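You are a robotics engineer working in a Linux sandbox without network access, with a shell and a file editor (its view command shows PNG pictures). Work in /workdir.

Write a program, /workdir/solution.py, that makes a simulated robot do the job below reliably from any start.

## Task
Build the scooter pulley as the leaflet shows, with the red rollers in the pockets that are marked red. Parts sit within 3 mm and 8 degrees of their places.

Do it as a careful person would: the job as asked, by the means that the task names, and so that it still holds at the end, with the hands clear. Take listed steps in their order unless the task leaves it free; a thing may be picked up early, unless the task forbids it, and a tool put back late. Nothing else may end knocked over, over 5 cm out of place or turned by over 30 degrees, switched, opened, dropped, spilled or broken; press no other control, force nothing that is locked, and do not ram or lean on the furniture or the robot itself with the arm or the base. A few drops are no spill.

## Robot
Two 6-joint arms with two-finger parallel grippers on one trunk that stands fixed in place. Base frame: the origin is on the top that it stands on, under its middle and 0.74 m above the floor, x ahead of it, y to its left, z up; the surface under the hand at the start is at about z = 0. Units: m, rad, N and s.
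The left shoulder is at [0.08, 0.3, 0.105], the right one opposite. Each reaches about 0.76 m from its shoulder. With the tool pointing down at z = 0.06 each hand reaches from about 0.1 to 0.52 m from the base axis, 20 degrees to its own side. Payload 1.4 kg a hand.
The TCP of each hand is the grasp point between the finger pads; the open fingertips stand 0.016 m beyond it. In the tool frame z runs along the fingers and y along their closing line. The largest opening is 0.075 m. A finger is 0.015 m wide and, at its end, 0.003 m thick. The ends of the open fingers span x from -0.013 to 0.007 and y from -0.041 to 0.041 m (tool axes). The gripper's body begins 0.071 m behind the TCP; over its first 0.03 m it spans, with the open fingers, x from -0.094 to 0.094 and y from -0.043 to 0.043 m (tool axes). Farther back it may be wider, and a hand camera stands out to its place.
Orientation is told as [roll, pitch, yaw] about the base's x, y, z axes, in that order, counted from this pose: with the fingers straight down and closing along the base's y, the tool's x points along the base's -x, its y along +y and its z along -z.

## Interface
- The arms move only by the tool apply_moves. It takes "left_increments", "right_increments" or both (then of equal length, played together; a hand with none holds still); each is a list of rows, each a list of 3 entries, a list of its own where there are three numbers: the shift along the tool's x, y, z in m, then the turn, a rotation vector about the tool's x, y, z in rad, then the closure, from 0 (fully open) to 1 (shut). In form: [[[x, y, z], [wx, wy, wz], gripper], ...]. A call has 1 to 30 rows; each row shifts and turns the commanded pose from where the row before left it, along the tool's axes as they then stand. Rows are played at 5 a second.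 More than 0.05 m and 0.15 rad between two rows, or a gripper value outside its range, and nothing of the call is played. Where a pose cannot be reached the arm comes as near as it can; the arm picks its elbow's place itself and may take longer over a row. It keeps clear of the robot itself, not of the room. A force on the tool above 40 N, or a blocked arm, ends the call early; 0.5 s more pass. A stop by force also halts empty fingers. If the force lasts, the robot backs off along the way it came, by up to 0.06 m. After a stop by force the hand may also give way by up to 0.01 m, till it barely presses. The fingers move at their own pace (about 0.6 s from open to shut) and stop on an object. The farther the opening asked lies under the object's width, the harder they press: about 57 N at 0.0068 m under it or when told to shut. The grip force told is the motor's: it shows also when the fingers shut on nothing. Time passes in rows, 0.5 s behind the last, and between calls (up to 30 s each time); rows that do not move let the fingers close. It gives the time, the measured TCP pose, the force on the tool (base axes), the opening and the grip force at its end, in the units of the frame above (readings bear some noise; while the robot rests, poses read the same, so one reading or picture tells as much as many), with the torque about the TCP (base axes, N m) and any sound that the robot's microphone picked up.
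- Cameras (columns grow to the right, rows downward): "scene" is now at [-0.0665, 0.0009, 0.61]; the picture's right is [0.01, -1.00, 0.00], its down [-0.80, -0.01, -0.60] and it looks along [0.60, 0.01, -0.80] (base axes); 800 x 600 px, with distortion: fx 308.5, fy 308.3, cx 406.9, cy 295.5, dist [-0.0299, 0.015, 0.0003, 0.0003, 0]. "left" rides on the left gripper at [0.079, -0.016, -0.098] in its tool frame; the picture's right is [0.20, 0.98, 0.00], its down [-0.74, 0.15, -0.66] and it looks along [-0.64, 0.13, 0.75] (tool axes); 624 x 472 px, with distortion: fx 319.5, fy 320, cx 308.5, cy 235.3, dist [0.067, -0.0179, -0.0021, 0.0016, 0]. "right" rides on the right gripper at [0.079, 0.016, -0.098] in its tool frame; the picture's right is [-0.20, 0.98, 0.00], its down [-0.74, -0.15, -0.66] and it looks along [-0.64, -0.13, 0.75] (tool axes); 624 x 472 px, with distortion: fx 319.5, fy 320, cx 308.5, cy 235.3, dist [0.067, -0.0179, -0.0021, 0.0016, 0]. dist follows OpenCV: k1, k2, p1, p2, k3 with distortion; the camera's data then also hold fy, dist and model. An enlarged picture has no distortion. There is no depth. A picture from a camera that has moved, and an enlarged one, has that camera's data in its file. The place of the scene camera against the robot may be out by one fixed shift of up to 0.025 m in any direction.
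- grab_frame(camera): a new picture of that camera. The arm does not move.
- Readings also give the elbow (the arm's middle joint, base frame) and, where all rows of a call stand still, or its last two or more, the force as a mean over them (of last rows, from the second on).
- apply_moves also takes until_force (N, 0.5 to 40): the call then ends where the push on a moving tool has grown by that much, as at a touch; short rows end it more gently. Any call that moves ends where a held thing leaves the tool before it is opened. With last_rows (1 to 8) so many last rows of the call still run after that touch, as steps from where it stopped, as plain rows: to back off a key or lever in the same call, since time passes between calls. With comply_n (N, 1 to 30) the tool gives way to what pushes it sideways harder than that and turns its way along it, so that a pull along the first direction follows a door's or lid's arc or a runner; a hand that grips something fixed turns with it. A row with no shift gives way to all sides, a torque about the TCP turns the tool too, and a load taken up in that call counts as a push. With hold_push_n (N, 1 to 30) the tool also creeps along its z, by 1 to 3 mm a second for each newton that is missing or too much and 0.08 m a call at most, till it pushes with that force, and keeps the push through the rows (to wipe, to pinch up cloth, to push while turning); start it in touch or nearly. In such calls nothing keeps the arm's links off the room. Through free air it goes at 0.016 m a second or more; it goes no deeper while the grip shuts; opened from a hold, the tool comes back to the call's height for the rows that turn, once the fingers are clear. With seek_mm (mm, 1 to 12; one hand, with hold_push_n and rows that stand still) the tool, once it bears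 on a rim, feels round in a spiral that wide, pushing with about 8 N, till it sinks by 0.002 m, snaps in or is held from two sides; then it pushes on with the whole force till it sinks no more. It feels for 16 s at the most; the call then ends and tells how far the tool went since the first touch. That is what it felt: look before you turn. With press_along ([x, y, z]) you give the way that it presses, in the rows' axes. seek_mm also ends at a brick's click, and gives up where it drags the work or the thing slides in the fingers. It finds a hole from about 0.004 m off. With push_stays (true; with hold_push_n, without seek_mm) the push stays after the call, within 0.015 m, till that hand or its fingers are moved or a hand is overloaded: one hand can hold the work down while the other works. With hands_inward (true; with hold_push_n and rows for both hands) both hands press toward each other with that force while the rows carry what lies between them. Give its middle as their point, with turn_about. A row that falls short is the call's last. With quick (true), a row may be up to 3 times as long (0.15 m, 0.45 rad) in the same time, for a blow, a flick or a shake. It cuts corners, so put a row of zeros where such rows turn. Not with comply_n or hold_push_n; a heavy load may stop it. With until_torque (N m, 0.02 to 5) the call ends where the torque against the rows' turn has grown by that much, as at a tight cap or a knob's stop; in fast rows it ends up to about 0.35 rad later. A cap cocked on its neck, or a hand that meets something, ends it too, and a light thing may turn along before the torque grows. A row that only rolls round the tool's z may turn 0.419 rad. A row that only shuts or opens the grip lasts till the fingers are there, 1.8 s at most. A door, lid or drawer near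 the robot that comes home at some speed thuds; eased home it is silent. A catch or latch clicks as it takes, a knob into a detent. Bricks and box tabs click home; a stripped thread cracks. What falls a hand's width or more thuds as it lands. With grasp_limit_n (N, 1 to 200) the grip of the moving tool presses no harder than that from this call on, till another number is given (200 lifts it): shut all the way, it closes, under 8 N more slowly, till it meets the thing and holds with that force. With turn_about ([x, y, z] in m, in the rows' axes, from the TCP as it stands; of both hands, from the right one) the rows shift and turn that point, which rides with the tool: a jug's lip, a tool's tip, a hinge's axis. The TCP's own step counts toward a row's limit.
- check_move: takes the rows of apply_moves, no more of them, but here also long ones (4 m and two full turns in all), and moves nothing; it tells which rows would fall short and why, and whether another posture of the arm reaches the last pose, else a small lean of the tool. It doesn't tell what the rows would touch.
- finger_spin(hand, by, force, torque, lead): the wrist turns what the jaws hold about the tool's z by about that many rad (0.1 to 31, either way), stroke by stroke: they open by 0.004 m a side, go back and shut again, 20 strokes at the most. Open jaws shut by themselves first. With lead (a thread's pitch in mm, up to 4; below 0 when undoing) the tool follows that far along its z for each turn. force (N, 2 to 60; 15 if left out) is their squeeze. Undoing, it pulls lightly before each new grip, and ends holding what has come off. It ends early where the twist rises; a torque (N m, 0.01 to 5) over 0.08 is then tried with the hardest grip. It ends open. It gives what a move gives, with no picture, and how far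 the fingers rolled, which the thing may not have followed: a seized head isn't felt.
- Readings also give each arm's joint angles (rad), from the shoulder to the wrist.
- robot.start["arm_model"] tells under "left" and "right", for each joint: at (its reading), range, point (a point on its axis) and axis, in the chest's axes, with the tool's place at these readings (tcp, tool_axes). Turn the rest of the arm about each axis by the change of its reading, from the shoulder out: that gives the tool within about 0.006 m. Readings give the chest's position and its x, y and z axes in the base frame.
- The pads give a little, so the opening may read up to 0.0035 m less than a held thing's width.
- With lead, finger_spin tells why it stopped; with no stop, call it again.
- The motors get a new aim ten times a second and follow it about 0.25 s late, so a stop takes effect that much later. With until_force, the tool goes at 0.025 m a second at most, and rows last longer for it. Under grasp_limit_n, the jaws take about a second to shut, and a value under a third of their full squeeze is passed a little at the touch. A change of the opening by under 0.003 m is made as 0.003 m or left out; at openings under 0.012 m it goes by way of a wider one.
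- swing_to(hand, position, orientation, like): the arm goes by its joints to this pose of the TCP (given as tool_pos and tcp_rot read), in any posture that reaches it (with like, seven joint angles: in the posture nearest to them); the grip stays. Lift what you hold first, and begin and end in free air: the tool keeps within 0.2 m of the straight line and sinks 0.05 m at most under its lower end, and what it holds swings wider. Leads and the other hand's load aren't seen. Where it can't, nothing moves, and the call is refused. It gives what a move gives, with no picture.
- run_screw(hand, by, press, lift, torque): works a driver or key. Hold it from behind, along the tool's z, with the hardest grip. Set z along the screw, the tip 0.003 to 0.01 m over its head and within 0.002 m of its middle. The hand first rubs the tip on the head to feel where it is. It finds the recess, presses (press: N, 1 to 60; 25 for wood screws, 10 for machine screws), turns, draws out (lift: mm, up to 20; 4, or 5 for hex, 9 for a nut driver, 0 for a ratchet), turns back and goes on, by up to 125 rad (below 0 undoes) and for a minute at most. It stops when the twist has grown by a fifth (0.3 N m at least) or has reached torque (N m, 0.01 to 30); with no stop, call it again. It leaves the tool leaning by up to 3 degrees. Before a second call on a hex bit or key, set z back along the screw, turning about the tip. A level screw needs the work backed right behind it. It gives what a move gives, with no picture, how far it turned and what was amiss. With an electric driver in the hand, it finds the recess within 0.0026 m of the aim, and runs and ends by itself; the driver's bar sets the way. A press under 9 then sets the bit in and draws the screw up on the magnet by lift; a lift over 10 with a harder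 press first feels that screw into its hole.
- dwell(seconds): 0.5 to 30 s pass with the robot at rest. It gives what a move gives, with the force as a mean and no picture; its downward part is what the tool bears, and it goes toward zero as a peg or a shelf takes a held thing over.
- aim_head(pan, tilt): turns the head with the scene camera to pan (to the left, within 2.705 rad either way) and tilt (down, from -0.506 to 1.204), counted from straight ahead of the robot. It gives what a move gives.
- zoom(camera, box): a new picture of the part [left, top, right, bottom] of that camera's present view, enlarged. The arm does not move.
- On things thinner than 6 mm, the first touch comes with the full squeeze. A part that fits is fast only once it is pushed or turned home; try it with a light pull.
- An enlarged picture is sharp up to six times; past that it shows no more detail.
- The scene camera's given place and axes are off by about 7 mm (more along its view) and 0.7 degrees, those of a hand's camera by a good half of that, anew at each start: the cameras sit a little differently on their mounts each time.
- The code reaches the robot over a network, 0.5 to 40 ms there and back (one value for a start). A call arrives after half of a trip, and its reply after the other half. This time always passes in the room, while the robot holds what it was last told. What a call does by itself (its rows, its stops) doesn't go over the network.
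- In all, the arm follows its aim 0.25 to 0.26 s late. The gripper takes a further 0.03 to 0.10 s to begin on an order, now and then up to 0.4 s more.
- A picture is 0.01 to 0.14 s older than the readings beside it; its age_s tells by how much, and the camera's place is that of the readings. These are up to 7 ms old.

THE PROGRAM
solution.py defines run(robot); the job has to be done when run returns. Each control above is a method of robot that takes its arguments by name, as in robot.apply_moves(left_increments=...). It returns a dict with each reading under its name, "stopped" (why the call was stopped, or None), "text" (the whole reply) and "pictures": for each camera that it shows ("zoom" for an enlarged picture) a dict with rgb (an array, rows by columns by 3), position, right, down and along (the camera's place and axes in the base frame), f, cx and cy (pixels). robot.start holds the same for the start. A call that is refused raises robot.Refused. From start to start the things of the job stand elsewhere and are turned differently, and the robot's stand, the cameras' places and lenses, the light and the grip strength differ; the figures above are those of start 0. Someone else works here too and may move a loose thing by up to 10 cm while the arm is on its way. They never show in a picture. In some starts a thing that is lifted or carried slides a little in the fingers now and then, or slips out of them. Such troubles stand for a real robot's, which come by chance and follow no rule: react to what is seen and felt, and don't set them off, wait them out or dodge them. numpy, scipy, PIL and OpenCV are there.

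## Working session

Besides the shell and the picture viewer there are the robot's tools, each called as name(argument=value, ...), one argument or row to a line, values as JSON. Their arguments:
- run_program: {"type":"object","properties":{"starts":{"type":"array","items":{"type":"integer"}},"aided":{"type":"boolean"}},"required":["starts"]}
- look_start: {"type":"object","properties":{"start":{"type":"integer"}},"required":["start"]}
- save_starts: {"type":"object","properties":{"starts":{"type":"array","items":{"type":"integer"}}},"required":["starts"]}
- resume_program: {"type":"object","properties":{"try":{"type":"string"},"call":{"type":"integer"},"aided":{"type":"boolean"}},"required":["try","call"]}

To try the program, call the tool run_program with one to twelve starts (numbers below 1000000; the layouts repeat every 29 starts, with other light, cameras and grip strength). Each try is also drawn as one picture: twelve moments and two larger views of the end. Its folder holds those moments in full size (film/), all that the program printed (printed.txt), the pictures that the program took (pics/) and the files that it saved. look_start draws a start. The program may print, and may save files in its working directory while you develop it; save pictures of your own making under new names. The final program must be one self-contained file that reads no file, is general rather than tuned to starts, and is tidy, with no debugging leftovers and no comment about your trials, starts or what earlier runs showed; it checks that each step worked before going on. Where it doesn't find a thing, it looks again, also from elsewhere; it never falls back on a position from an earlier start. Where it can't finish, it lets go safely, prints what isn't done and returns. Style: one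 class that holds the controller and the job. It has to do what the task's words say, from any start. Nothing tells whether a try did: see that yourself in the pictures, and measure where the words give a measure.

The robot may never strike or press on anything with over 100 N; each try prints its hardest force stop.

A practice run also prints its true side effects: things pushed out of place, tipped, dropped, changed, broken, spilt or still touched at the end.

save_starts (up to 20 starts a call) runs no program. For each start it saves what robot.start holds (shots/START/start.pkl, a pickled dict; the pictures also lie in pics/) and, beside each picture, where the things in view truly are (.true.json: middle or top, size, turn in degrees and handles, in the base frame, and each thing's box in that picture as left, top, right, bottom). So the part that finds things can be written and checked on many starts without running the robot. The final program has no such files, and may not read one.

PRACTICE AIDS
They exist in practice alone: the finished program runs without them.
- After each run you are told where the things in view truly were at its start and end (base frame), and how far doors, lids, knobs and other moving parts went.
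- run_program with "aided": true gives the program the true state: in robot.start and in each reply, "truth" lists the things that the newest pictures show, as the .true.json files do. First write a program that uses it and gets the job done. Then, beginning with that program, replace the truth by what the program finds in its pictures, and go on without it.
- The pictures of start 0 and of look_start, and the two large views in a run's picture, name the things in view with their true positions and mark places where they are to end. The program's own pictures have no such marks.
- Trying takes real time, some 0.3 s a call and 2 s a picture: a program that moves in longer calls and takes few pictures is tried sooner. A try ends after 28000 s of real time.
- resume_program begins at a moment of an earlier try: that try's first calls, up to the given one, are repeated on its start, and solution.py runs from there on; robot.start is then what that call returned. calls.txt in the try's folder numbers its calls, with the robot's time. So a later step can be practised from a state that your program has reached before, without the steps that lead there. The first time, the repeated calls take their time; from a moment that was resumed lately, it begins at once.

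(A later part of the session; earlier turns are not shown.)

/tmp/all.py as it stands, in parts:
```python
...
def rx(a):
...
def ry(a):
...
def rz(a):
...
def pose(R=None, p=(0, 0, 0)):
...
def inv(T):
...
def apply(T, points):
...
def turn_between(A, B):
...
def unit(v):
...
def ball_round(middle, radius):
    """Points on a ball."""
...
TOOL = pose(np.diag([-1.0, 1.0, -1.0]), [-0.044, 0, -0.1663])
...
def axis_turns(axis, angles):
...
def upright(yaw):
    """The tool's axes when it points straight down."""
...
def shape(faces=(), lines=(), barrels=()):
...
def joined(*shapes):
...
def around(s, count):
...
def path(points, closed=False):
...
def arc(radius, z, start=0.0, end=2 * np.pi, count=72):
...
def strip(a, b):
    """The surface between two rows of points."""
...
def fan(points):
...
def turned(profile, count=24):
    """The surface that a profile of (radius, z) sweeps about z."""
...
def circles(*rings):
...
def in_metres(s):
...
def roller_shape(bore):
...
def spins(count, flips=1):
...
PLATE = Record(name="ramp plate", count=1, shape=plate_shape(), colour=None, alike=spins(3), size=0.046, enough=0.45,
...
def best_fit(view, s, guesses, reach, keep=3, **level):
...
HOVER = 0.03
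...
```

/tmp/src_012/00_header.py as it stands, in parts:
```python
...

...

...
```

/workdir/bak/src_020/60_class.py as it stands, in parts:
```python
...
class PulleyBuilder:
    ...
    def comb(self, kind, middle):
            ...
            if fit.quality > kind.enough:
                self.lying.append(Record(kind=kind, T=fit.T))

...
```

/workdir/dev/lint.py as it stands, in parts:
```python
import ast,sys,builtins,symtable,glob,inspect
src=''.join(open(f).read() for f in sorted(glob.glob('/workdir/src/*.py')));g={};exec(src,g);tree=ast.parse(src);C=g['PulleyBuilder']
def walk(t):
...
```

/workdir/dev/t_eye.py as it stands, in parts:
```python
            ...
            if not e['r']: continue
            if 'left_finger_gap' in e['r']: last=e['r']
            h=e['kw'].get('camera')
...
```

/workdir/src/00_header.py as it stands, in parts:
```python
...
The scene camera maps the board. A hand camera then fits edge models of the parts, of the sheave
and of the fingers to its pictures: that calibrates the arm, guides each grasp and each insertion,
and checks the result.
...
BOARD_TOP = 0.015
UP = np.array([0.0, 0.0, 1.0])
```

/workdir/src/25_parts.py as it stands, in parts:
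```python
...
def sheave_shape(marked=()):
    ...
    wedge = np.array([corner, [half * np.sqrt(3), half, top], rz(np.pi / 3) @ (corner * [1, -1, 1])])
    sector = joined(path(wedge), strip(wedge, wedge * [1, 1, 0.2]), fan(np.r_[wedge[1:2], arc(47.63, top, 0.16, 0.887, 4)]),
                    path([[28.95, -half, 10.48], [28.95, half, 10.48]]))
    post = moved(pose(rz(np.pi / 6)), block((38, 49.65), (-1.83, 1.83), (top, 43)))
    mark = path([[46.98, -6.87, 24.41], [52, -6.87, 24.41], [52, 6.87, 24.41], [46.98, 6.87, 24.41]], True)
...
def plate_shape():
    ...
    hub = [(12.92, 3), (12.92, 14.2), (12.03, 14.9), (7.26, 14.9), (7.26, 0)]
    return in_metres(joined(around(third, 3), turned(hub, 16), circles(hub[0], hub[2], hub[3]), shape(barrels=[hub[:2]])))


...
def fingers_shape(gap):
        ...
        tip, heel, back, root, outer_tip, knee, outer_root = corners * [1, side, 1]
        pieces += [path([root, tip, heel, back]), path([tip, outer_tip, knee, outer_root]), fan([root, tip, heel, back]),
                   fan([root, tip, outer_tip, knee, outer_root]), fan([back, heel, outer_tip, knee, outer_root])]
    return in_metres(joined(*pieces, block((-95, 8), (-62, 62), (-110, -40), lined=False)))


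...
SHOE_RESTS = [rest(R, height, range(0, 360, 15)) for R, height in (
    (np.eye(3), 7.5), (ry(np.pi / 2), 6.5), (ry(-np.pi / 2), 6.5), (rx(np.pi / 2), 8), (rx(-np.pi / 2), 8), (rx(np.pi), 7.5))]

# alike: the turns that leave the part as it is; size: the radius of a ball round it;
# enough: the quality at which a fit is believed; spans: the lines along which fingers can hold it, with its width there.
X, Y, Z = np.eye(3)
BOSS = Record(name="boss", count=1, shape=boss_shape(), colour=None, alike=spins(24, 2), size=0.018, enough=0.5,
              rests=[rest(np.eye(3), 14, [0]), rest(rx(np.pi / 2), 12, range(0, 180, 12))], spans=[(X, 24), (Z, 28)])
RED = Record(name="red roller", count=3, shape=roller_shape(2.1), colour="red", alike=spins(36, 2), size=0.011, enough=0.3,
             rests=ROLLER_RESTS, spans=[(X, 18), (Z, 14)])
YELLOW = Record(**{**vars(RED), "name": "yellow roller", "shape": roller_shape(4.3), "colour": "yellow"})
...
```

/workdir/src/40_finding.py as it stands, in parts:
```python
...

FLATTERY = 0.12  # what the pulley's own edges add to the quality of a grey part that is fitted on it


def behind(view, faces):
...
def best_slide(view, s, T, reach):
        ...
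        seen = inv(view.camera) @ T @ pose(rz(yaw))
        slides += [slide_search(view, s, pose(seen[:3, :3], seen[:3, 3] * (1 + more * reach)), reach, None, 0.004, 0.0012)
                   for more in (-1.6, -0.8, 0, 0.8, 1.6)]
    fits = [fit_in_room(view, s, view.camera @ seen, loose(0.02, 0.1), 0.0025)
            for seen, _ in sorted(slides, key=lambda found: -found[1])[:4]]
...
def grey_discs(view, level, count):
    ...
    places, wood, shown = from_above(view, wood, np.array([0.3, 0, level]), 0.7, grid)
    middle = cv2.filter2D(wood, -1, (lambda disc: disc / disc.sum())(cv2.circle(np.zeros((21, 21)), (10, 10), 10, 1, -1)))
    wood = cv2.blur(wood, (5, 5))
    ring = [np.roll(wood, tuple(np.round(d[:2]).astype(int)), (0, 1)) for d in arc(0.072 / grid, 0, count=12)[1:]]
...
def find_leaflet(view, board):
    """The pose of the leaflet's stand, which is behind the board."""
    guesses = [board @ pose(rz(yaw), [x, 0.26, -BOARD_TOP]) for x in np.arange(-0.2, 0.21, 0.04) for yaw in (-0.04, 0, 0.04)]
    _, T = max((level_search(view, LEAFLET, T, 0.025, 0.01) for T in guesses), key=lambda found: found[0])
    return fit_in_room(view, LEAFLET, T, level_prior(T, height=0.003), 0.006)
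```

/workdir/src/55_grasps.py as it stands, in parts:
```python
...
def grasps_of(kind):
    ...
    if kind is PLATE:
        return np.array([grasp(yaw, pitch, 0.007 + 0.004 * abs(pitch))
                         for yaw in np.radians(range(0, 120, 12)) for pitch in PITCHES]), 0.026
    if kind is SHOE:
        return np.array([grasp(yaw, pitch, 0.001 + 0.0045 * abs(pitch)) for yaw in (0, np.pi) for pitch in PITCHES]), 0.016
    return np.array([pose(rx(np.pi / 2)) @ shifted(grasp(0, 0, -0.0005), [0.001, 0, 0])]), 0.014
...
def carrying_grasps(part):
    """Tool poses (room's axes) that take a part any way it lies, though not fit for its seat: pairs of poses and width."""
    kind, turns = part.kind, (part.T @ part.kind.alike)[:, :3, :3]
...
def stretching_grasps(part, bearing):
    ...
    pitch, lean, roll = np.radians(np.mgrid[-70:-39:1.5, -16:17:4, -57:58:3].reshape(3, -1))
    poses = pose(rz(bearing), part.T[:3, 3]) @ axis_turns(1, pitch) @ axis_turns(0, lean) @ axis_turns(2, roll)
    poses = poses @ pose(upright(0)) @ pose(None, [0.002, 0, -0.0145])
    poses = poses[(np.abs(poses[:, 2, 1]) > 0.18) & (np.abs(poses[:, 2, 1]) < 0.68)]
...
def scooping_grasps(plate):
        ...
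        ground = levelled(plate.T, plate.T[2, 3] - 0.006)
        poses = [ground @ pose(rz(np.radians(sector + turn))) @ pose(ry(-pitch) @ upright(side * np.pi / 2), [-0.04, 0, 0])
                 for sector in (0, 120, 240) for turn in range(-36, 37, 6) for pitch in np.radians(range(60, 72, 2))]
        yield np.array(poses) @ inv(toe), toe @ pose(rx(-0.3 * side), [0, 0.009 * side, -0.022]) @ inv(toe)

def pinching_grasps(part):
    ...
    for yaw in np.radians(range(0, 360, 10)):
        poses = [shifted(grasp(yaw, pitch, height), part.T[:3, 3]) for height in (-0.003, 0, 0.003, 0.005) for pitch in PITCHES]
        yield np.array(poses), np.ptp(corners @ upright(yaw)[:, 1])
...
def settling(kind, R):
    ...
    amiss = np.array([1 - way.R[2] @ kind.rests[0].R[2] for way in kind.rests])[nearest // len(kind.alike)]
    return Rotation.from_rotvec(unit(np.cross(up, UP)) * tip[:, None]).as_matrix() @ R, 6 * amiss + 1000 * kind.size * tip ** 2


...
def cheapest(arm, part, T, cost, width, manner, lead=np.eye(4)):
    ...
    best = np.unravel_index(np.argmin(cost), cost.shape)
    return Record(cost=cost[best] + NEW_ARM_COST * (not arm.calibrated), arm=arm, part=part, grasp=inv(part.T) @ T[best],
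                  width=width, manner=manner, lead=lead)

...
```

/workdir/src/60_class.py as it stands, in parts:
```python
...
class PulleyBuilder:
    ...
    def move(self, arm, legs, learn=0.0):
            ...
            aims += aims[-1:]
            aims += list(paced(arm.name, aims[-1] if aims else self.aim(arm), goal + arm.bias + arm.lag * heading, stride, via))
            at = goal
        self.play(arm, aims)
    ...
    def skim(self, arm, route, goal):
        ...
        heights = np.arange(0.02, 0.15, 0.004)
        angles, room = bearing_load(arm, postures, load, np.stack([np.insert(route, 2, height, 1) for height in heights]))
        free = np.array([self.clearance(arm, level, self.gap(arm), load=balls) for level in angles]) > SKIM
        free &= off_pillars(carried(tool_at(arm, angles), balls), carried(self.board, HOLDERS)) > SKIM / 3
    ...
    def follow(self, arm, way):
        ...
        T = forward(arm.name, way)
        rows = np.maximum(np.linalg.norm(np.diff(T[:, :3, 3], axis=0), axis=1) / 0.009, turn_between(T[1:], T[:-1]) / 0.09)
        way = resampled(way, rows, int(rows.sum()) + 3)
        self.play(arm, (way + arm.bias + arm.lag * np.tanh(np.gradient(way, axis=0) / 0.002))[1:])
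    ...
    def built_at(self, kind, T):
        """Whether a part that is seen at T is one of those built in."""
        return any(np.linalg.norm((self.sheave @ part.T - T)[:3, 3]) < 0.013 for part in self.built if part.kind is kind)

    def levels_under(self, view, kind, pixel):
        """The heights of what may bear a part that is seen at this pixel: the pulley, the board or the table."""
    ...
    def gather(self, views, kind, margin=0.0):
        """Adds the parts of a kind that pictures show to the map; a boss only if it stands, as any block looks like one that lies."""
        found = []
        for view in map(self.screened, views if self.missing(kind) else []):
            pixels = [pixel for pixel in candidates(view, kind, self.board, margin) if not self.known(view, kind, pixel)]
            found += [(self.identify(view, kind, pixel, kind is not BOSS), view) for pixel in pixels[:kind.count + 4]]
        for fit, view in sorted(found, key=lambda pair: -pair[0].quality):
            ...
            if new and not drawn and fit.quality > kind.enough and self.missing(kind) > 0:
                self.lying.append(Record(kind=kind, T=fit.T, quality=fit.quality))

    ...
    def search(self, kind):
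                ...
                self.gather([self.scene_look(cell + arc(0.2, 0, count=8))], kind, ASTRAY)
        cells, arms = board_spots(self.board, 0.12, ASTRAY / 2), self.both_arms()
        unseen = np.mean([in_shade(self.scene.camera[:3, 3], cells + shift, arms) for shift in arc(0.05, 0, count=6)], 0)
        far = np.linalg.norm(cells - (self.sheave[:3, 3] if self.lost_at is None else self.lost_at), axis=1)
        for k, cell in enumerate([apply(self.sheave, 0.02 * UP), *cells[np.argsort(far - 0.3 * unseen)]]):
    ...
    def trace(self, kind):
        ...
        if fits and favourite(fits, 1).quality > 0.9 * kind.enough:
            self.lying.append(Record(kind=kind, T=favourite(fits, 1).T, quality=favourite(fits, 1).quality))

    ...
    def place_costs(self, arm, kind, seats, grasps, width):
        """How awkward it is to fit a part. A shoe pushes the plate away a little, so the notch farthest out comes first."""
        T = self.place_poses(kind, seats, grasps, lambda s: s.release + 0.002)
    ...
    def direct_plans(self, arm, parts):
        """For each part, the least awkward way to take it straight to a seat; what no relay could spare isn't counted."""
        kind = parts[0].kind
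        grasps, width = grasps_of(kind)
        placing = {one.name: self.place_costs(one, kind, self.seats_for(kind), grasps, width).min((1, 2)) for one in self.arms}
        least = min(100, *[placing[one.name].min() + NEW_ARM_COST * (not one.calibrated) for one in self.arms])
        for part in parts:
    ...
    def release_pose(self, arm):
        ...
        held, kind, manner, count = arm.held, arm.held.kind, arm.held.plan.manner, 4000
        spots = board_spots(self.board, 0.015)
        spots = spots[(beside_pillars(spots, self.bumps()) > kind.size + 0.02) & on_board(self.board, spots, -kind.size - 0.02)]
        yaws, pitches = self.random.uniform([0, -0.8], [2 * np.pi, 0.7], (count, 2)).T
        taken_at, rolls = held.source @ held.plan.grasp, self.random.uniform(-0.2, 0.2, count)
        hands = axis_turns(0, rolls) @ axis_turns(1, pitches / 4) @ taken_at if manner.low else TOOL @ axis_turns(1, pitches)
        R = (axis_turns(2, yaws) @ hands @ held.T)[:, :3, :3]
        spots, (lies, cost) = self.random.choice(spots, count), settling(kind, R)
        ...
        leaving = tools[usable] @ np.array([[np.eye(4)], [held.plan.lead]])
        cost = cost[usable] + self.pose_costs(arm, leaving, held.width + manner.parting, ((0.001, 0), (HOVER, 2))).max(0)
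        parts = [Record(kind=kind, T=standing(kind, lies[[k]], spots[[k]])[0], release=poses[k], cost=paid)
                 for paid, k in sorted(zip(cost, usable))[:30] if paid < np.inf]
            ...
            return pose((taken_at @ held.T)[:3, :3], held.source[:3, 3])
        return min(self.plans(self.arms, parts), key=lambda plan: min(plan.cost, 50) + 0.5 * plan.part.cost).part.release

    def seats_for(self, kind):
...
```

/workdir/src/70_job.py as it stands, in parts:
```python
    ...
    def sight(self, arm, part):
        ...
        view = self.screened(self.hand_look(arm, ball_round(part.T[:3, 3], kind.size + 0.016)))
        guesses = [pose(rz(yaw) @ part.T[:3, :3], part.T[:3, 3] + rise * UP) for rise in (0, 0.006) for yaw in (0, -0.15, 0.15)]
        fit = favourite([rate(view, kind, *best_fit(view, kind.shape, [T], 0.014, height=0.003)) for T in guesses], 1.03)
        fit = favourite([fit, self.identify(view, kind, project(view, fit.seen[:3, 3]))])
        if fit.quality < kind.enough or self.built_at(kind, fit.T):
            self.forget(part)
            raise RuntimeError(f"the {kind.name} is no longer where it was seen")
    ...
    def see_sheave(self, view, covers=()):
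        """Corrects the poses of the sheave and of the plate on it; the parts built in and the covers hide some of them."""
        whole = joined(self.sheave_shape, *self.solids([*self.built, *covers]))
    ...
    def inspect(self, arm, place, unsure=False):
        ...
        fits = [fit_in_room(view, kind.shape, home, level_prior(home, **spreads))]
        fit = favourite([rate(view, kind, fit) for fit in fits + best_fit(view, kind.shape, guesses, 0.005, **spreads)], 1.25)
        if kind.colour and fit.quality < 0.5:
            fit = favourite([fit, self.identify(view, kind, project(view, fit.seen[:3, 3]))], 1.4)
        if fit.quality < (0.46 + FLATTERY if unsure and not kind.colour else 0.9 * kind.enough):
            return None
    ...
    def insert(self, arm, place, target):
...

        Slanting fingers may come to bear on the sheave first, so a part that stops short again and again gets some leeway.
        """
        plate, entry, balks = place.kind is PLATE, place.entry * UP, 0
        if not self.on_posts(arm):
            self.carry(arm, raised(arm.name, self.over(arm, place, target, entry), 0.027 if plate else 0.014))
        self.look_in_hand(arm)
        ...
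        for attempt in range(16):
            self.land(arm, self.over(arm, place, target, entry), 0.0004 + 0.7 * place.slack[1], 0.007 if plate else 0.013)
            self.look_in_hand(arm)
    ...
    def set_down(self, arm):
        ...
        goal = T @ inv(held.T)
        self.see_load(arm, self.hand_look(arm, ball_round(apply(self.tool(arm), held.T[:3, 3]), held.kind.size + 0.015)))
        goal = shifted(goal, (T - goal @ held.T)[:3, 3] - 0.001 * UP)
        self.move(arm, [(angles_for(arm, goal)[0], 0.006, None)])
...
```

```bash
cd /workdir; cat > /tmp/e.py <<'E'
import sys;sys.path.insert(0,'dev')
from ed import *
put(10,'wrap','')
sub(25,'''    sector = joined(path(wedge), strip(wedge, wedge * [1, 1, 0.2]), fan(np.r_[wedge[1:2], arc(47.63, top, 0.16, 0.887, 4)]),
''','''    sector = joined(path(wedge), strip(wedge, wedge * [1, 1, 0.2]),
                    fan(np.r_[wedge[1:2], arc(47.63, top, 0.16, 0.887, 4)]),
''')
sub(25,'''    return in_metres(joined(around(third, 3), turned(hub, 16), circles(hub[0], hub[2], hub[3]), shape(barrels=[hub[:2]])))
''','''    hub_edges = joined(circles(hub[0], hub[2], hub[3]), shape(barrels=[hub[:2]]))
    return in_metres(joined(around(third, 3), turned(hub, 16), hub_edges))
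''')
sub(25,'''        pieces += [path([root, tip, heel, back]), path([tip, outer_tip, knee, outer_root]), fan([root, tip, heel, back]),
                   fan([root, tip, outer_tip, knee, outer_root]), fan([back, heel, outer_tip, knee, outer_root])]
''','''        pieces += [path([root, tip, heel, back]), path([tip, outer_tip, knee, outer_root]),
                   fan([root, tip, heel, back]), fan([root, tip, outer_tip, knee, outer_root]),
                   fan([back, heel, outer_tip, knee, outer_root])]
''')
sub(25,'''    (np.eye(3), 7.5), (ry(np.pi / 2), 6.5), (ry(-np.pi / 2), 6.5), (rx(np.pi / 2), 8), (rx(-np.pi / 2), 8), (rx(np.pi), 7.5))]
''','''    (np.eye(3), 7.5), (ry(np.pi / 2), 6.5), (ry(-np.pi / 2), 6.5),
    (rx(np.pi / 2), 8), (rx(-np.pi / 2), 8), (rx(np.pi), 7.5))]
''')
sub(25,'''# enough: the quality at which a fit is believed; spans: the lines along which fingers can hold it, with its width there.
X, Y, Z = np.eye(3)
''','''# enough: the quality at which a fit is believed; spans: the lines along which fingers can hold it, and its widths.
''')
sub('src/00_header.py','''UP = np.array([0.0, 0.0, 1.0])
''','''X, Y, Z = np.eye(3)
UP = Z
''')
sub(25,'''RED = Record(name="red roller", count=3, shape=roller_shape(2.1), colour="red", alike=spins(36, 2), size=0.011, enough=0.3,
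             rests''','''RED = Record(name="red roller", count=3, shape=roller_shape(2.1), colour="red", alike=spins(36, 2), size=0.011,
             enough=0.3, rests''')
sub(40,'''        slides += [slide_search(view, s, pose(seen[:3, :3], seen[:3, 3] * (1 + more * reach)), reach, None, 0.004, 0.0012)
                   for more in (-1.6, -0.8, 0, 0.8, 1.6)]
''','''        slides += [slide_search(view, s, pose(seen[:3, :3], farther * seen[:3, 3]), reach, None, 0.004, 0.0012)
                   for farther in 1 + reach * np.array([-1.6, -0.8, 0, 0.8, 1.6])]
''')
sub(40,'''    middle = cv2.filter2D(wood, -1, (lambda disc: disc / disc.sum())(cv2.circle(np.zeros((21, 21)), (10, 10), 10, 1, -1)))
''','''    disc = cv2.circle(np.zeros((21, 21)), (10, 10), 10, 1, -1)
    middle = cv2.filter2D(wood, -1, disc / disc.sum())
''')
sub(40,'''[x, 0.26, -BOARD_TOP]) for x in''','''[x, 0.26, -BOARD_TOP])
               for x in''')
sub(40,'''FLATTERY = 0.12  # what the pulley's own edges add to the quality of a grey part that is fitted on it
''','''FLATTERY = 0.12  # what the pulley's own edges add to the quality of a grey part that is fitted on it
BEYOND_DOUBT = 0.58  # the quality that shows a grey part to be on the pulley when it may as well be elsewhere
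''')
sub(70,'0.46 + FLATTERY','BEYOND_DOUBT')
sub(55,'''abs(pitch)) for yaw in (0, np.pi) for''','''abs(pitch))
                         for yaw in (0, np.pi) for''')
sub(55,'''"""Tool poses (room's axes) that take a part any way it lies, though not fit for its seat: pairs of poses and width."""''',
 '''"""Tool poses (room's axes) that take a part any way it lies, though unfit for its seat; each with its width."""''')
sub(55,'''        poses = [ground @ pose(rz(np.radians(sector + turn))) @ pose(ry(-pitch) @ upright(side * np.pi / 2), [-0.04, 0, 0])
                 for sector in (0, 120, 240) for turn in range(-36, 37, 6) for pitch in np.radians(range(60, 72, 2))]
''','''        yaws = np.radians([sector + turn for sector in (0, 120, 240) for turn in range(-36, 37, 6)])
        poses = [ground @ pose(rz(yaw)) @ pose(ry(-pitch) @ upright(side * np.pi / 2), [-0.04, 0, 0])
                 for yaw in yaws for pitch in np.radians(range(60, 72, 2))]
''')
sub(55,'''part.T[:3, 3]) for height in (-0.003''','''part.T[:3, 3])
                 for height in (-0.003''')
sub(55,'''    return Rotation.from_rotvec(unit(np.cross(up, UP)) * tip[:, None]).as_matrix() @ R, 6 * amiss + 1000 * kind.size * tip ** 2
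''','''    tipping = Rotation.from_rotvec(unit(np.cross(up, UP)) * tip[:, None]).as_matrix()
    return tipping @ R, 6 * amiss + 1000 * kind.size * tip ** 2
''')
sub(55,'''arm=arm, part=part, grasp=inv(part.T) @ T[best],
                  width''','''arm=arm, part=part,
                  grasp=inv(part.T) @ T[best], width''')
sub(60,'''            aims += list(paced(arm.name, aims[-1] if aims else self.aim(arm), goal + arm.bias + arm.lag * heading, stride, via))
''','''            start = aims[-1] if aims else self.aim(arm)
            aims += list(paced(arm.name, start, goal + arm.bias + arm.lag * heading, stride, via))
''')
sub(60,'''        angles, room = bearing_load(arm, postures, load, np.stack([np.insert(route, 2, height, 1) for height in heights]))
''','''        routes = np.stack([np.insert(route, 2, height, 1) for height in heights])
        angles, _ = bearing_load(arm, postures, load, routes)
''')
sub(60,'''        rows = np.maximum(np.linalg.norm(np.diff(T[:, :3, 3], axis=0), axis=1) / 0.009, turn_between(T[1:], T[:-1]) / 0.09)
''','''        shifts = np.linalg.norm(np.diff(T[:, :3, 3], axis=0), axis=1)
        rows = np.maximum(shifts / 0.009, turn_between(T[1:], T[:-1]) / 0.09)
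''')
sub(60,'''        return any(np.linalg.norm((self.sheave @ part.T - T)[:3, 3]) < 0.013 for part in self.built if part.kind is kind)
''','''        return any(np.linalg.norm((self.sheave @ part.T - T)[:3, 3]) < 0.013
                   for part in self.built if part.kind is kind)
''')
sub(60,'''        """Adds the parts of a kind that pictures show to the map; a boss only if it stands, as any block looks like one that lies."""
''','''        """Maps the parts of a kind that pictures show; a boss only if it stands, as any block looks like one lying."""
''')
sub(60,'''            pixels = [pixel for pixel in candidates(view, kind, self.board, margin) if not self.known(view, kind, pixel)]
''','''            pixels = [at for at in candidates(view, kind, self.board, margin) if not self.known(view, kind, at)]
''')
sub(60,'''        cells, arms = board_spots(self.board, 0.12, ASTRAY / 2), self.both_arms()
        unseen = np.mean([in_shade(self.scene.camera[:3, 3], cells + shift, arms) for shift in arc(0.05, 0, count=6)], 0)
''','''        cells, arms, eye = board_spots(self.board, 0.12, ASTRAY / 2), self.both_arms(), self.scene.camera[:3, 3]
        unseen = np.mean([in_shade(eye, cells + shift, arms) for shift in arc(0.05, 0, count=6)], 0)
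''')
sub(60,'''"""How awkward it is to fit a part. A shoe pushes the plate away a little, so the notch farthest out comes first."""''',
'''"""How awkward it is to fit a part. A shoe pushes the plate away, so the notch farthest out comes first."""''')
sub(60,'''"""For each part, the least awkward way to take it straight to a seat; what no relay could spare isn't counted."""''',
'''"""For each part, the best way to take it straight to a seat; what no relay could spare isn't counted."""''')
sub(60,'''        grasps, width = grasps_of(kind)
        placing = {one.name: self.place_costs(one, kind, self.seats_for(kind), grasps, width).min((1, 2)) for one in self.arms}
''','''        (grasps, width), seats = grasps_of(kind), self.seats_for(kind)
        placing = {one.name: self.place_costs(one, kind, seats, grasps, width).min((1, 2)) for one in self.arms}
''')
sub(60,'''        spots = board_spots(self.board, 0.015)
        spots = spots[(beside_pillars(spots, self.bumps()) > kind.size + 0.02) & on_board(self.board, spots, -kind.size - 0.02)]
''','''        spots, space = board_spots(self.board, 0.015), kind.size + 0.02
        spots = spots[(beside_pillars(spots, self.bumps()) > space) & on_board(self.board, spots, -space)]
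''')
sub(60,'''        hands = axis_turns(0, rolls) @ axis_turns(1, pitches / 4) @ taken_at if manner.low else TOOL @ axis_turns(1, pitches)
''','''        if manner.low:
            hands = axis_turns(0, rolls) @ axis_turns(1, pitches / 4) @ taken_at
        else:
            hands = TOOL @ axis_turns(1, pitches)
''')
sub(60,'''        cost = cost[usable] + self.pose_costs(arm, leaving, held.width + manner.parting, ((0.001, 0), (HOVER, 2))).max(0)
''','''        gap = held.width + manner.parting
        cost = cost[usable] + self.pose_costs(arm, leaving, gap, ((0.001, 0), (HOVER, 2))).max(0)
''')
sub(60,'''        return min(self.plans(self.arms, parts), key=lambda plan: min(plan.cost, 50) + 0.5 * plan.part.cost).part.release
''','''        best = min(self.plans(self.arms, parts), key=lambda plan: min(plan.cost, 50) + 0.5 * plan.part.cost)
        return best.part.release
''')
sub(70,'''part.T[:3, 3] + rise * UP) for rise in (0, 0.006) for yaw in (0, -0.15, 0.15)]
        fit = favourite([rate(view, kind, *best_fit(view, kind.shape, [T], 0.014, height=0.003)) for T in guesses], 1.03)
''','''part.T[:3, 3] + rise * UP)
                   for rise in (0, 0.006) for yaw in (0, -0.15, 0.15)]
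        fits = [rate(view, kind, *best_fit(view, kind.shape, [T], 0.014, height=0.003)) for T in guesses]
        fit = favourite(fits, 1.03)
''')
sub(70,'''"""Corrects the poses of the sheave and of the plate on it; the parts built in and the covers hide some of them."""''',
'''"""Corrects the poses of the sheave and of the plate on it, which the built parts and the covers partly hide."""''')
sub(70,'''        fit = favourite([rate(view, kind, fit) for fit in fits + best_fit(view, kind.shape, guesses, 0.005, **spreads)], 1.25)
''','''        fits += best_fit(view, kind.shape, guesses, 0.005, **spreads)
        fit = favourite([rate(view, kind, fit) for fit in fits], 1.25)
''')
sub(70,'''Slanting fingers may come to bear on the sheave first, so a part that stops short again and again gets some leeway.''',
'''Slanting fingers may come to bear on the sheave first, so a part that keeps stopping short gets some leeway.''')
sub(70,'''        plate, entry, balks = place.kind is PLATE, place.entry * UP, 0
''','''        plate, entry, balks = place.kind is PLATE, place.entry * UP, 0
        near, hop = 0.0004 + 0.7 * place.slack[1], 0.007 if plate else 0.013
''')
sub(70,'''entry), 0.0004 + 0.7 * place.slack[1], 0.007 if plate else 0.013)''','''entry), near, hop)''')
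sub(70,'''        self.see_load(arm, self.hand_look(arm, ball_round(apply(self.tool(arm), held.T[:3, 3]), held.kind.size + 0.015)))
''','''        load = ball_round(apply(self.tool(arm), held.T[:3, 3]), held.kind.size + 0.015)
        self.see_load(arm, self.hand_look(arm, load))
''')
sub(60,'''T=fit.T, quality=fit.quality))''','''T=fit.T))''')
sub(60,'''T=favourite(fits, 1).T, quality=favourite(fits, 1).quality))''','''T=favourite(fits, 1).T))''')
E
python /tmp/e.py; echo 'def wrap(angle,period=2*np.pi): return (angle+period/2)%period-period/2' >> dev/lib.py
awk 'length>120{print substr(FILENAME,5,2)":"FNR":"$0}' src/*.py; python dev/lint.py -v | grep -v "unused local"
cat > dev/t_same.py <<'E'
# t_same.py bakdir run start : do the old and the new source send the same commands when fed the same log?
import sys,glob,pickle,numpy as np,cv2
L,_=pickle.load(open(glob.glob(f'/workdir/runs/{int(sys.argv[2]):03d}_*t{sys.argv[3]}/log2.pkl')[0],'rb'))
class Done(Exception): pass
class Replay:
    class Refused(Exception): pass
    def __init__(s): s.n=0;s.start=s.at(0);s.sent=[]
    def at(s,n):
        r=dict(L[n]['r']);r['pictures']={k:{**p,'rgb':np.ascontiguousarray(cv2.imdecode(p['rgb'],1)[...,::-1])} for k,p in r['pictures'].items()};return r
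    def __getattr__(s,name):
        def f(**kw):
            s.sent.append((name,kw))
            if len(s.sent)>700: raise Done
            if name!='zoom' and s.n+1<len(L) and L[s.n+1]['name']=='zoom': return s.at(max(k for k in range(s.n+1) if L[k]['r'] and 'left_finger_gap' in L[k]['r']))
            s.n+=1
            while s.n<len(L) and L[s.n]['name']!=name: s.n+=1
            if s.n>=len(L): raise Done
            if L[s.n]['r'] is None: raise s.Refused()
            return s.at(s.n)
        return f
def flat(x): return [y for z in (x.values() if isinstance(x,dict) else x) for y in flat(z)] if isinstance(x,(list,tuple,dict)) else [] if isinstance(x,str) else [x]
out=[]
for d in (sys.argv[1],'src'):
    g={};exec(''.join(open(f).read() for f in sorted(glob.glob(f'/workdir/{d}/*.py'))),g);r=Replay();b=g['PulleyBuilder'](r)
    try: b.build()
    except Done: pass
    out.append(r.sent);print(d,len(r.sent),len(b.built))
print('first difference',next((k for k,(a,b) in enumerate(zip(*out)) if len(flat(a))!=len(flat(b)) or np.abs(np.r_[0,np.subtract(flat(a),flat(b))]).max()>1e-6),None))
E
time python dev/t_same.py bak/src_035 36 77
```

```text
70:448:        """Looks over the rollers or, once the plate is on, the shoes; one that is off its seat is to be fitted again."""
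unused: []
long: []
Setback: the ramp plate has turned in the fingers
Setback: the ramp plate is no longer where it was seen
bak/src_035 300 7
Setback: the ramp plate has turned in the fingers
Setback: the ramp plate is no longer where it was seen
src 300 7
first difference None
real	2m23.028s
user	3m49.764s
sys	0m1.944s
```

```bash
cd /workdir; python - <<'E'
import sys;sys.path.insert(0,'dev')
from ed import *
sub(70,'once the plate is on, the shoes; one that is off its seat is to be fitted again.','once the plate is on, the shoes; one that is off its seat is fitted again.')
E
cp -r src bak/src_037; sh dev/mk.sh
```

```text
(no output)
```

run_program(
  starts=[116,117,118,119,120,121,122,123,124,125,126,127],
  aided=true,
)

```text
start 116: the program ran to its end; ended at 608 s after 350 calls; force stops 0; side effects: none; picture: runs/037_start116/film.png
truly, at the start (base frame, m): red roller middle [0.206, 0.031, 0.024], turned -40.0 degrees; yellow roller middle [0.365, 0.224, 0.024], turned -40.0 degrees; red roller middle [0.171, -0.011, 0.024], turned -40.0 degrees; yellow roller middle [0.4, 0.267, 0.024], turned -40.0 degrees; red roller middle [0.136, -0.053, 0.024], turned -40.0 degrees; yellow roller middle [0.435, 0.309, 0.024], turned -40.0 degrees; pulley boss middle [0.476, 0.033, 0.029], turned 7.0 degrees; ramp plate middle [0.528, 0.232, 0.03], turned -130.0 degrees; guide shoe middle [0.201, -0.049, 0.023], turned 131.0 degrees; guide shoe middle [0.375, -0.1, 0.023], turned 52.0 degrees; guide shoe middle [0.222, -0.165, 0.023], turned 139.0 degrees; pulley sheave middle [0.336, 0.086, 0.037], turned -130.0 degrees; pulley board middle [0.351, 0.073, 0.015], turned -130.0 degrees; leaflet middle [0.548, -0.089, 0.133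], turned -130.0 degrees
truly, at the end (base frame, m): yellow roller middle [0.311, 0.091, 0.034], turned 171.0 degrees; yellow roller middle [0.352, 0.106, 0.034], turned 49.0 degrees; yellow roller middle [0.345, 0.062, 0.034], turned -70.0 degrees; pulley boss middle [0.336, 0.086, 0.029], turned 2.0 degrees; ramp plate middle [0.336, 0.086, 0.051], turned -130.0 degrees; guide shoe middle [0.305, 0.112, 0.049], turned 140.0 degrees; guide shoe middle [0.329, 0.046, 0.049], turned -100.0 degrees; guide shoe middle [0.374, 0.1, 0.049], turned 20.0 degrees
[348] The pulley is built.

start 117: the program ran to its end; ended at 1105 s after 680 calls; force stops 0; side effects: none; picture: runs/037_start117/film.png
truly, at the start (base frame, m): red roller middle [0.383, 0.01, 0.024], turned -91.0 degrees; yellow roller middle [0.633, 0.004, 0.024], turned -91.0 degrees; red roller middle [0.328, 0.011, 0.024], turned -91.0 degrees; yellow roller middle [0.688, 0.002, 0.024], turned -91.0 degrees; red roller middle [0.273, 0.012, 0.024], turned -91.0 degrees; yellow roller middle [0.743, 0.001, 0.024], turned -91.0 degrees; pulley boss middle [0.363, -0.131, 0.029], turned -87.0 degrees; ramp plate middle [0.74, -0.119, 0.03], turned 179.0 degrees; guide shoe middle [0.381, -0.204, 0.023], turned -97.0 degrees; guide shoe middle [0.622, -0.139, 0.023], turned 145.0 degrees; guide shoe middle [0.2, -0.093, 0.023], turned 52.0 degrees; leaflet middle [0.53, -0.332, 0.133], turned 178.0 degrees; pulley board middle [0.506, -0.079, 0.015], turned 179.0 degrees; pulley sheave middle [0.507, -0.059, 0.037], turned 179.0 degrees
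truly, at the end (base frame, m): yellow roller middle [0.494, -0.081, 0.034], turned -122.0 degrees; yellow roller middle [0.532, -0.06, 0.034], turned -2.0 degrees; yellow roller middle [0.494, -0.036, 0.034], turned -62.0 degrees; pulley boss middle [0.506, -0.059, 0.029], turned -107.0 degrees; ramp plate middle [0.506, -0.059, 0.051], turned 178.0 degrees; guide shoe middle [0.541, -0.081, 0.049], turned -32.0 degrees; guide shoe middle [0.471, -0.079, 0.049], turned -151.0 degrees; guide shoe middle [0.507, -0.019, 0.049], turned 88.0 degrees; leaflet middle [0.53, -0.332, 0.133], turned 178.0 degrees; pulley board middle [0.506, -0.079, 0.015], turned 179.0 degrees; pulley sheave middle [0.507, -0.059, 0.037], turned 178.0 degrees
[539] Setback: the guide shoe does not go into its seat
[678] The pulley is built.

start 118: the program ran to its end; ended at 525 s after 317 calls; force stops 0; side effects: none; picture: runs/037_start118/film.png
truly, at the start (base frame, m): red roller middle [0.281, 0.131, 0.024], turned -50.0 degrees; yellow roller middle [0.472, 0.293, 0.024], turned -50.0 degrees; red roller middle [0.239, 0.096, 0.024], turned -50.0 degrees; yellow roller middle [0.514, 0.329, 0.024], turned -50.0 degrees; red roller middle [0.197, 0.06, 0.024], turned -50.0 degrees; yellow roller middle [0.556, 0.364, 0.024], turned -50.0 degrees; pulley boss middle [0.386, 0.008, 0.029], turned -102.0 degrees; ramp plate middle [0.633, 0.272, 0.03], turned -140.0 degrees; guide shoe middle [0.432, 0.055, 0.023], turned -140.0 degrees; guide shoe middle [0.504, 0.069, 0.023], turned -173.0 degrees; guide shoe middle [0.274, -0.108, 0.023], turned -169.0 degrees; pulley sheave middle [0.419, 0.162, 0.037], turned -140.0 degrees; pulley board middle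 [0.432, 0.147, 0.015], turned -140.0 degrees; leaflet middle [0.596, -0.047, 0.133], turned -140.0 degrees
truly, at the end (base frame, m): yellow roller middle [0.395, 0.171, 0.034], turned 158.0 degrees; yellow roller middle [0.438, 0.179, 0.034], turned 41.0 degrees; yellow roller middle [0.424, 0.137, 0.034], turned -81.0 degrees; pulley boss middle [0.419, 0.162, 0.029], turned -105.0 degrees; ramp plate middle [0.419, 0.163, 0.051], turned -20.0 degrees; guide shoe middle [0.459, 0.17, 0.049], turned 9.0 degrees; guide shoe middle [0.393, 0.193, 0.049], turned 129.0 degrees; guide shoe middle [0.405, 0.124, 0.049], turned -110.0 degrees
[315] The pulley is built.

start 119: the program ran to its end; ended at 711 s after 389 calls; force stops 0; side effects: none; picture: runs/037_start119/film.png
truly, at the start (base frame, m): red roller middle [0.27, 0.136, 0.024], turned -47.0 degrees; yellow roller middle [0.453, 0.306, 0.024], turned -47.0 degrees; red roller middle [0.23, 0.099, 0.024], turned -47.0 degrees; yellow roller middle [0.494, 0.344, 0.024], turned -47.0 degrees; red roller middle [0.189, 0.061, 0.024], turned -47.0 degrees; yellow roller middle [0.534, 0.381, 0.024], turned -47.0 degrees; pulley boss middle [0.368, 0.04, 0.029], turned -26.0 degrees; ramp plate middle [0.616, 0.293, 0.03], turned -137.0 degrees; guide shoe middle [0.337, -0.05, 0.023], turned -169.0 degrees; guide shoe middle [0.451, 0.007, 0.023], turned 166.0 degrees; guide shoe middle [0.249, -0.088, 0.023], turned 155.0 degrees; pulley sheave middle [0.406, 0.173, 0.037], turned -137.0 degrees; pulley board middle [0.42, 0.159, 0.015], turned -137.0 degrees; leaflet middle [0.559, -0.064, 0.133], turned -138.0 degrees
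truly, at the end (base frame, m): yellow roller middle [0.412, 0.147, 0.034], turned -78.0 degrees; yellow roller middle [0.382, 0.181, 0.034], turned 161.0 degrees; yellow roller middle [0.425, 0.19, 0.034], turned 43.0 degrees; pulley boss middle [0.406, 0.173, 0.029], turned -22.0 degrees; ramp plate middle [0.406, 0.173, 0.051], turned 103.0 degrees; guide shoe middle [0.394, 0.134, 0.049], turned -108.0 degrees; guide shoe middle [0.446, 0.182, 0.049], turned 12.0 degrees; guide shoe middle [0.379, 0.203, 0.049], turned 132.0 degrees
[42] Setback: the boss is no longer where it was seen
[222] Setback: a move ended early: stopped in row 9 (left hand): the held thing left the tool; the commanded p
[240] Setback: a move ended early: stopped in row 27 (left hand): the held thing left the tool; the commanded 
[387] The pulley is built.

start 120: the program ran to its end; ended at 624 s after 352 calls; force stops 0; side effects: none; picture: runs/037_start120/film.png
truly, at the start (base frame, m): red roller middle [0.252, 0.12, 0.024], turned -1.0 degrees; yellow roller middle [0.257, 0.37, 0.024], turned -1.0 degrees; red roller middle [0.251, 0.065, 0.024], turned -1.0 degrees; yellow roller middle [0.259, 0.425, 0.024], turned -1.0 degrees; red roller middle [0.25, 0.01, 0.024], turned -1.0 degrees; yellow roller middle [0.26, 0.48, 0.024], turned -1.0 degrees; pulley boss middle [0.41, 0.401, 0.029], turned -145.0 degrees; ramp plate middle [0.38, 0.478, 0.03], turned -91.0 degrees; guide shoe middle [0.418, 0.093, 0.023], turned -96.0 degrees; guide shoe middle [0.471, 0.204, 0.023], turned -92.0 degrees; guide shoe middle [0.404, 0.015, 0.023], turned 122.0 degrees; pulley sheave middle [0.32, 0.244, 0.037], turned -91.0 degrees; pulley board middle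 [0.34, 0.243, 0.015], turned -91.0 degrees
truly, at the end (base frame, m): yellow roller middle [0.342, 0.229, 0.034], turned -32.0 degrees; yellow roller middle [0.297, 0.232, 0.034], turned -153.0 degrees; pulley boss middle [0.32, 0.243, 0.029], turned -148.0 degrees; ramp plate middle [0.32, 0.243, 0.051], turned -93.0 degrees; guide shoe middle [0.342, 0.277, 0.049], turned 57.0 degrees; guide shoe middle [0.339, 0.207, 0.049], turned -63.0 degrees; guide shoe middle [0.28, 0.245, 0.049], turned 177.0 degrees
[61] Setback: the red roller is no longer where it was seen
[348] The pulley is built.

start 121: the program ran to its end; ended at 576 s after 354 calls; force stops 0; side effects: none; picture: runs/037_start121/film.png
truly, at the start (base frame, m): red roller middle [0.278, 0.125, 0.024], turned -46.0 degrees; yellow roller middle [0.456, 0.3, 0.024], turned -46.0 degrees; red roller middle [0.238, 0.087, 0.024], turned -46.0 degrees; yellow roller middle [0.496, 0.339, 0.024], turned -46.0 degrees; red roller middle [0.199, 0.048, 0.024], turned -46.0 degrees; yellow roller middle [0.535, 0.377, 0.024], turned -46.0 degrees; pulley boss middle [0.485, 0.22, 0.029], turned 75.0 degrees; ramp plate middle [0.619, 0.291, 0.03], turned -136.0 degrees; guide shoe middle [0.617, 0.181, 0.023], turned -7.0 degrees; guide shoe middle [0.446, -0.002, 0.023], turned -179.0 degrees; guide shoe middle [0.212, -0.027, 0.023], turned 91.0 degrees; pulley sheave middle [0.413, 0.166, 0.037], turned -136.0 degrees; pulley board middle [0.427, 0.152, 0.015], turned -136.0 degrees; leaflet middle [0.628, -0.019, 0.133], turned -136.0 degrees
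truly, at the end (base frame, m): yellow roller middle [0.431, 0.182, 0.034], turned 42.0 degrees; yellow roller middle [0.388, 0.173, 0.034], turned -17.0 degrees; yellow roller middle [0.418, 0.14, 0.034], turned -78.0 degrees; pulley boss middle [0.413, 0.166, 0.029], turned 81.0 degrees; ramp plate middle [0.413, 0.165, 0.051], turned -137.0 degrees; guide shoe middle [0.452, 0.174, 0.049], turned 14.0 degrees; guide shoe middle [0.385, 0.195, 0.049], turned 133.0 degrees; guide shoe middle [0.401, 0.126, 0.049], turned -107.0 degrees
[78] Setback: the red roller is no longer where it was seen
[352] The pulley is built.

start 122: the program ran to its end; ended at 609 s after 396 calls; force stops 0; side effects: none; picture: runs/037_start122/film.png
truly, at the start (base frame, m): red roller middle [0.207, 0.149, 0.024], turned 2.0 degrees; yellow roller middle [0.197, 0.399, 0.024], turned 2.0 degrees; red roller middle [0.209, 0.094, 0.024], turned 2.0 degrees; yellow roller middle [0.195, 0.454, 0.024], turned 2.0 degrees; red roller middle [0.211, 0.039, 0.024], turned 2.0 degrees; yellow roller middle [0.193, 0.509, 0.024], turned 2.0 degrees; pulley boss middle [0.42, 0.165, 0.029], turned -43.0 degrees; ramp plate middle [0.313, 0.514, 0.03], turned -88.0 degrees; guide shoe middle [0.332, 0.188, 0.023], turned -24.0 degrees; guide shoe middle [0.347, 0.398, 0.023], turned -155.0 degrees; guide shoe middle [0.405, 0.053, 0.023], turned -43.0 degrees; pulley sheave middle [0.267, 0.277, 0.037], turned -88.0 degrees; pulley board middle [0.287, 0.278, 0.015], turned -88.0 degrees; leaflet middle [0.542, 0.288, 0.133], turned -88.0 degrees
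truly, at the end (base frame, m): yellow roller middle [0.29, 0.264, 0.034], turned -29.0 degrees; yellow roller middle [0.267, 0.302, 0.034], turned 92.0 degrees; yellow roller middle [0.246, 0.263, 0.034], turned -151.0 degrees; pulley boss middle [0.267, 0.277, 0.029], turned -47.0 degrees; ramp plate middle [0.268, 0.277, 0.051], turned -89.0 degrees; guide shoe middle [0.288, 0.242, 0.049], turned -59.0 degrees; guide shoe middle [0.227, 0.276, 0.049], turned -179.0 degrees; guide shoe middle [0.287, 0.311, 0.049], turned 60.0 degrees; pulley sheave middle [0.267, 0.276, 0.037], turned -89.0 degrees; pulley board middle [0.287, 0.278, 0.015], turned -88.0 degrees
[393] The pulley is built.

start 123: the program ran to its end; ended at 703 s after 402 calls; force stops 0; side effects: none; picture: runs/037_start123/film.png
truly, at the start (base frame, m): red roller middle [0.262, 0.093, 0.024], turned -43.0 degrees; yellow roller middle [0.434, 0.274, 0.024], turned -43.0 degrees; red roller middle [0.225, 0.053, 0.024], turned -43.0 degrees; yellow roller middle [0.472, 0.315, 0.024], turned -43.0 degrees; red roller middle [0.187, 0.013, 0.024], turned -43.0 degrees; yellow roller middle [0.509, 0.355, 0.024], turned -43.0 degrees; pulley boss middle [0.313, 0.041, 0.029], turned 162.0 degrees; ramp plate middle [0.597, 0.272, 0.03], turned -133.0 degrees; guide shoe middle [0.563, 0.101, 0.023], turned -84.0 degrees; guide shoe middle [0.358, -0.088, 0.023], turned -43.0 degrees; guide shoe middle [0.276, -0.139, 0.023], turned 39.0 degrees; pulley sheave middle [0.396, 0.139, 0.037], turned -133.0 degrees; pulley board middle [0.41, 0.125, 0.015], turned -133.0 degrees; leaflet middle [0.595, -0.05, 0.133], turned -133.0 degrees
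truly, at the end (base frame, m): yellow roller middle [0.405, 0.116, 0.034], turned -67.0 degrees; yellow roller middle [0.37, 0.142, 0.034], turned 174.0 degrees; yellow roller middle [0.41, 0.159, 0.034], turned -128.0 degrees; pulley boss middle [0.395, 0.139, 0.029], turned 162.0 degrees; ramp plate middle [0.395, 0.14, 0.051], turned -8.0 degrees; guide shoe middle [0.363, 0.164, 0.049], turned 143.0 degrees; guide shoe middle [0.432, 0.155, 0.049], turned 24.0 degrees; guide shoe middle [0.39, 0.1, 0.049], turned -97.0 degrees
[164] Setback: the yellow roller is no longer where it was seen
[220] Setback: a move ended early: stopped in row 8 (left hand): the held thing left the tool; the commanded p
[399] The pulley is built.

start 124: the program ran to its end; ended at 565 s after 328 calls; force stops 0; side effects: none; picture: runs/037_start124/film.png
truly, at the start (base frame, m): red roller middle [0.252, 0.085, 0.024], turned -42.0 degrees; yellow roller middle [0.419, 0.271, 0.024], turned -42.0 degrees; red roller middle [0.215, 0.045, 0.024], turned -42.0 degrees; yellow roller middle [0.456, 0.312, 0.024], turned -42.0 degrees; red roller middle [0.179, 0.004, 0.024], turned -42.0 degrees; yellow roller middle [0.493, 0.353, 0.024], turned -42.0 degrees; pulley boss middle [0.273, -0.018, 0.029], turned 173.0 degrees; ramp plate middle [0.582, 0.273, 0.03], turned -132.0 degrees; guide shoe middle [0.527, 0.075, 0.023], turned 93.0 degrees; guide shoe middle [0.332, 0.004, 0.023], turned 93.0 degrees; guide shoe middle [0.316, -0.12, 0.023], turned -91.0 degrees; pulley sheave middle [0.384, 0.135, 0.037], turned -132.0 degrees; pulley board middle [0.399, 0.121, 0.015], turned -132.0 degrees; leaflet middle [0.575, -0.066, 0.133], turned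 -132.0 degrees
truly, at the end (base frame, m): yellow roller middle [0.401, 0.153, 0.034], turned 48.0 degrees; yellow roller middle [0.358, 0.139, 0.034], turned -12.0 degrees; yellow roller middle [0.392, 0.11, 0.034], turned -70.0 degrees; pulley boss middle [0.384, 0.134, 0.029], turned 171.0 degrees; ramp plate middle [0.384, 0.134, 0.051], turned -132.0 degrees; guide shoe middle [0.376, 0.094, 0.049], turned -102.0 degrees; guide shoe middle [0.354, 0.161, 0.049], turned 138.0 degrees; guide shoe middle [0.422, 0.147, 0.049], turned 18.0 degrees
[325] The pulley is built.

start 125: the program ran to its end; ended at 655 s after 397 calls; force stops 0; side effects: none; picture: runs/037_start125/film.png
truly, at the start (base frame, m): red roller middle [0.209, 0.144, 0.024], turned 1.0 degrees; yellow roller middle [0.206, 0.394, 0.024], turned 1.0 degrees; red roller middle [0.21, 0.089, 0.024], turned 1.0 degrees; yellow roller middle [0.205, 0.449, 0.024], turned 1.0 degrees; red roller middle [0.21, 0.034, 0.024], turned 1.0 degrees; yellow roller middle [0.204, 0.504, 0.024], turned 1.0 degrees; pulley boss middle [0.401, 0.251, 0.029], turned -136.0 degrees; ramp plate middle [0.325, 0.506, 0.03], turned -89.0 degrees; guide shoe middle [0.353, 0.323, 0.023], turned -107.0 degrees; guide shoe middle [0.364, 0.198, 0.023], turned 90.0 degrees; guide shoe middle [0.246, 0.011, 0.023], turned -35.0 degrees; pulley sheave middle [0.272, 0.27, 0.037], turned -89.0 degrees; pulley board middle [0.292, 0.27, 0.015], turned -89.0 degrees
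truly, at the end (base frame, m): yellow roller middle [0.273, 0.296, 0.034], turned -90.0 degrees; yellow roller middle [0.295, 0.257, 0.034], turned -30.0 degrees; pulley boss middle [0.273, 0.27, 0.029], turned -131.0 degrees; ramp plate middle [0.273, 0.269, 0.051], turned -90.0 degrees; guide shoe middle [0.232, 0.269, 0.049], turned 180.0 degrees; guide shoe middle [0.293, 0.305, 0.049], turned 60.0 degrees; guide shoe middle [0.293, 0.235, 0.049], turned -60.0 degrees; pulley sheave middle [0.273, 0.27, 0.037], turned -90.0 degrees
[73] Setback: the red roller is no longer where it was seen
[393] The pulley is built.

start 126: the program ran to its end; ended at 607 s after 395 calls; force stops 0; side effects: none; picture: runs/037_start126/film.png
truly, at the start (base frame, m): red roller middle [0.215, 0.148, 0.024], turned -1.0 degrees; yellow roller middle [0.218, 0.398, 0.024], turned -1.0 degrees; red roller middle [0.214, 0.093, 0.024], turned -1.0 degrees; yellow roller middle [0.219, 0.453, 0.024], turned -1.0 degrees; red roller middle [0.213, 0.038, 0.024], turned -1.0 degrees; yellow roller middle [0.22, 0.508, 0.024], turned -1.0 degrees; pulley boss middle [0.384, 0.33, 0.029], turned 143.0 degrees; ramp plate middle [0.34, 0.506, 0.03], turned -91.0 degrees; guide shoe middle [0.394, 0.121, 0.023], turned -50.0 degrees; guide shoe middle [0.41, 0.184, 0.023], turned -128.0 degrees; guide shoe middle [0.296, 0.014, 0.023], turned 10.0 degrees; pulley sheave middle [0.282, 0.272, 0.037], turned -91.0 degrees; pulley board middle [0.302, 0.272, 0.015], turned -91.0 degrees
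truly, at the end (base frame, m): yellow roller middle [0.304, 0.257, 0.034], turned -33.0 degrees; yellow roller middle [0.259, 0.26, 0.034], turned -151.0 degrees; yellow roller middle [0.283, 0.297, 0.034], turned 87.0 degrees; pulley boss middle [0.282, 0.272, 0.029], turned 148.0 degrees; ramp plate middle [0.282, 0.272, 0.051], turned -93.0 degrees; guide shoe middle [0.3, 0.235, 0.049], turned -64.0 degrees; guide shoe middle [0.304, 0.305, 0.049], turned 56.0 degrees; guide shoe middle [0.242, 0.274, 0.049], turned 177.0 degrees; pulley sheave middle [0.282, 0.271, 0.037], turned -93.0 degrees
[391] The pulley is built.

start 127: the program ran to its end; ended at 578 s after 332 calls; force stops 0; side effects: none; picture: runs/037_start127/film.png
truly, at the start (base frame, m): red roller middle [0.236, 0.08, 0.024], turned -43.0 degrees; yellow roller middle [0.407, 0.263, 0.024], turned -43.0 degrees; red roller middle [0.198, 0.04, 0.024], turned -43.0 degrees; yellow roller middle [0.445, 0.303, 0.024], turned -43.0 degrees; red roller middle [0.161, 0.0, 0.024], turned -43.0 degrees; yellow roller middle [0.482, 0.343, 0.024], turned -43.0 degrees; pulley boss middle [0.462, 0.024, 0.029], turned -158.0 degrees; ramp plate middle [0.57, 0.261, 0.03], turned -133.0 degrees; guide shoe middle [0.392, -0.034, 0.023], turned -143.0 degrees; guide shoe middle [0.44, 0.208, 0.023], turned 17.0 degrees; guide shoe middle [0.214, -0.103, 0.023], turned -171.0 degrees; pulley sheave middle [0.369, 0.127, 0.037], turned -133.0 degrees; pulley board middle [0.384, 0.113, 0.015], turned -133.0 degrees; leaflet middle [0.578, -0.055, 0.133], turned -135.0 degrees
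truly, at the end (base frame, m): yellow roller middle [0.387, 0.145, 0.034], turned 44.0 degrees; yellow roller middle [0.344, 0.134, 0.034], turned 164.0 degrees; yellow roller middle [0.375, 0.101, 0.034], turned 105.0 degrees; pulley boss middle [0.369, 0.127, 0.029], turned -162.0 degrees; ramp plate middle [0.369, 0.127, 0.051], turned -135.0 degrees; guide shoe middle [0.408, 0.137, 0.049], turned 14.0 degrees; guide shoe middle [0.358, 0.088, 0.049], turned -106.0 degrees; guide shoe middle [0.341, 0.156, 0.049], turned 134.0 degrees
[329] The pulley is built.
```

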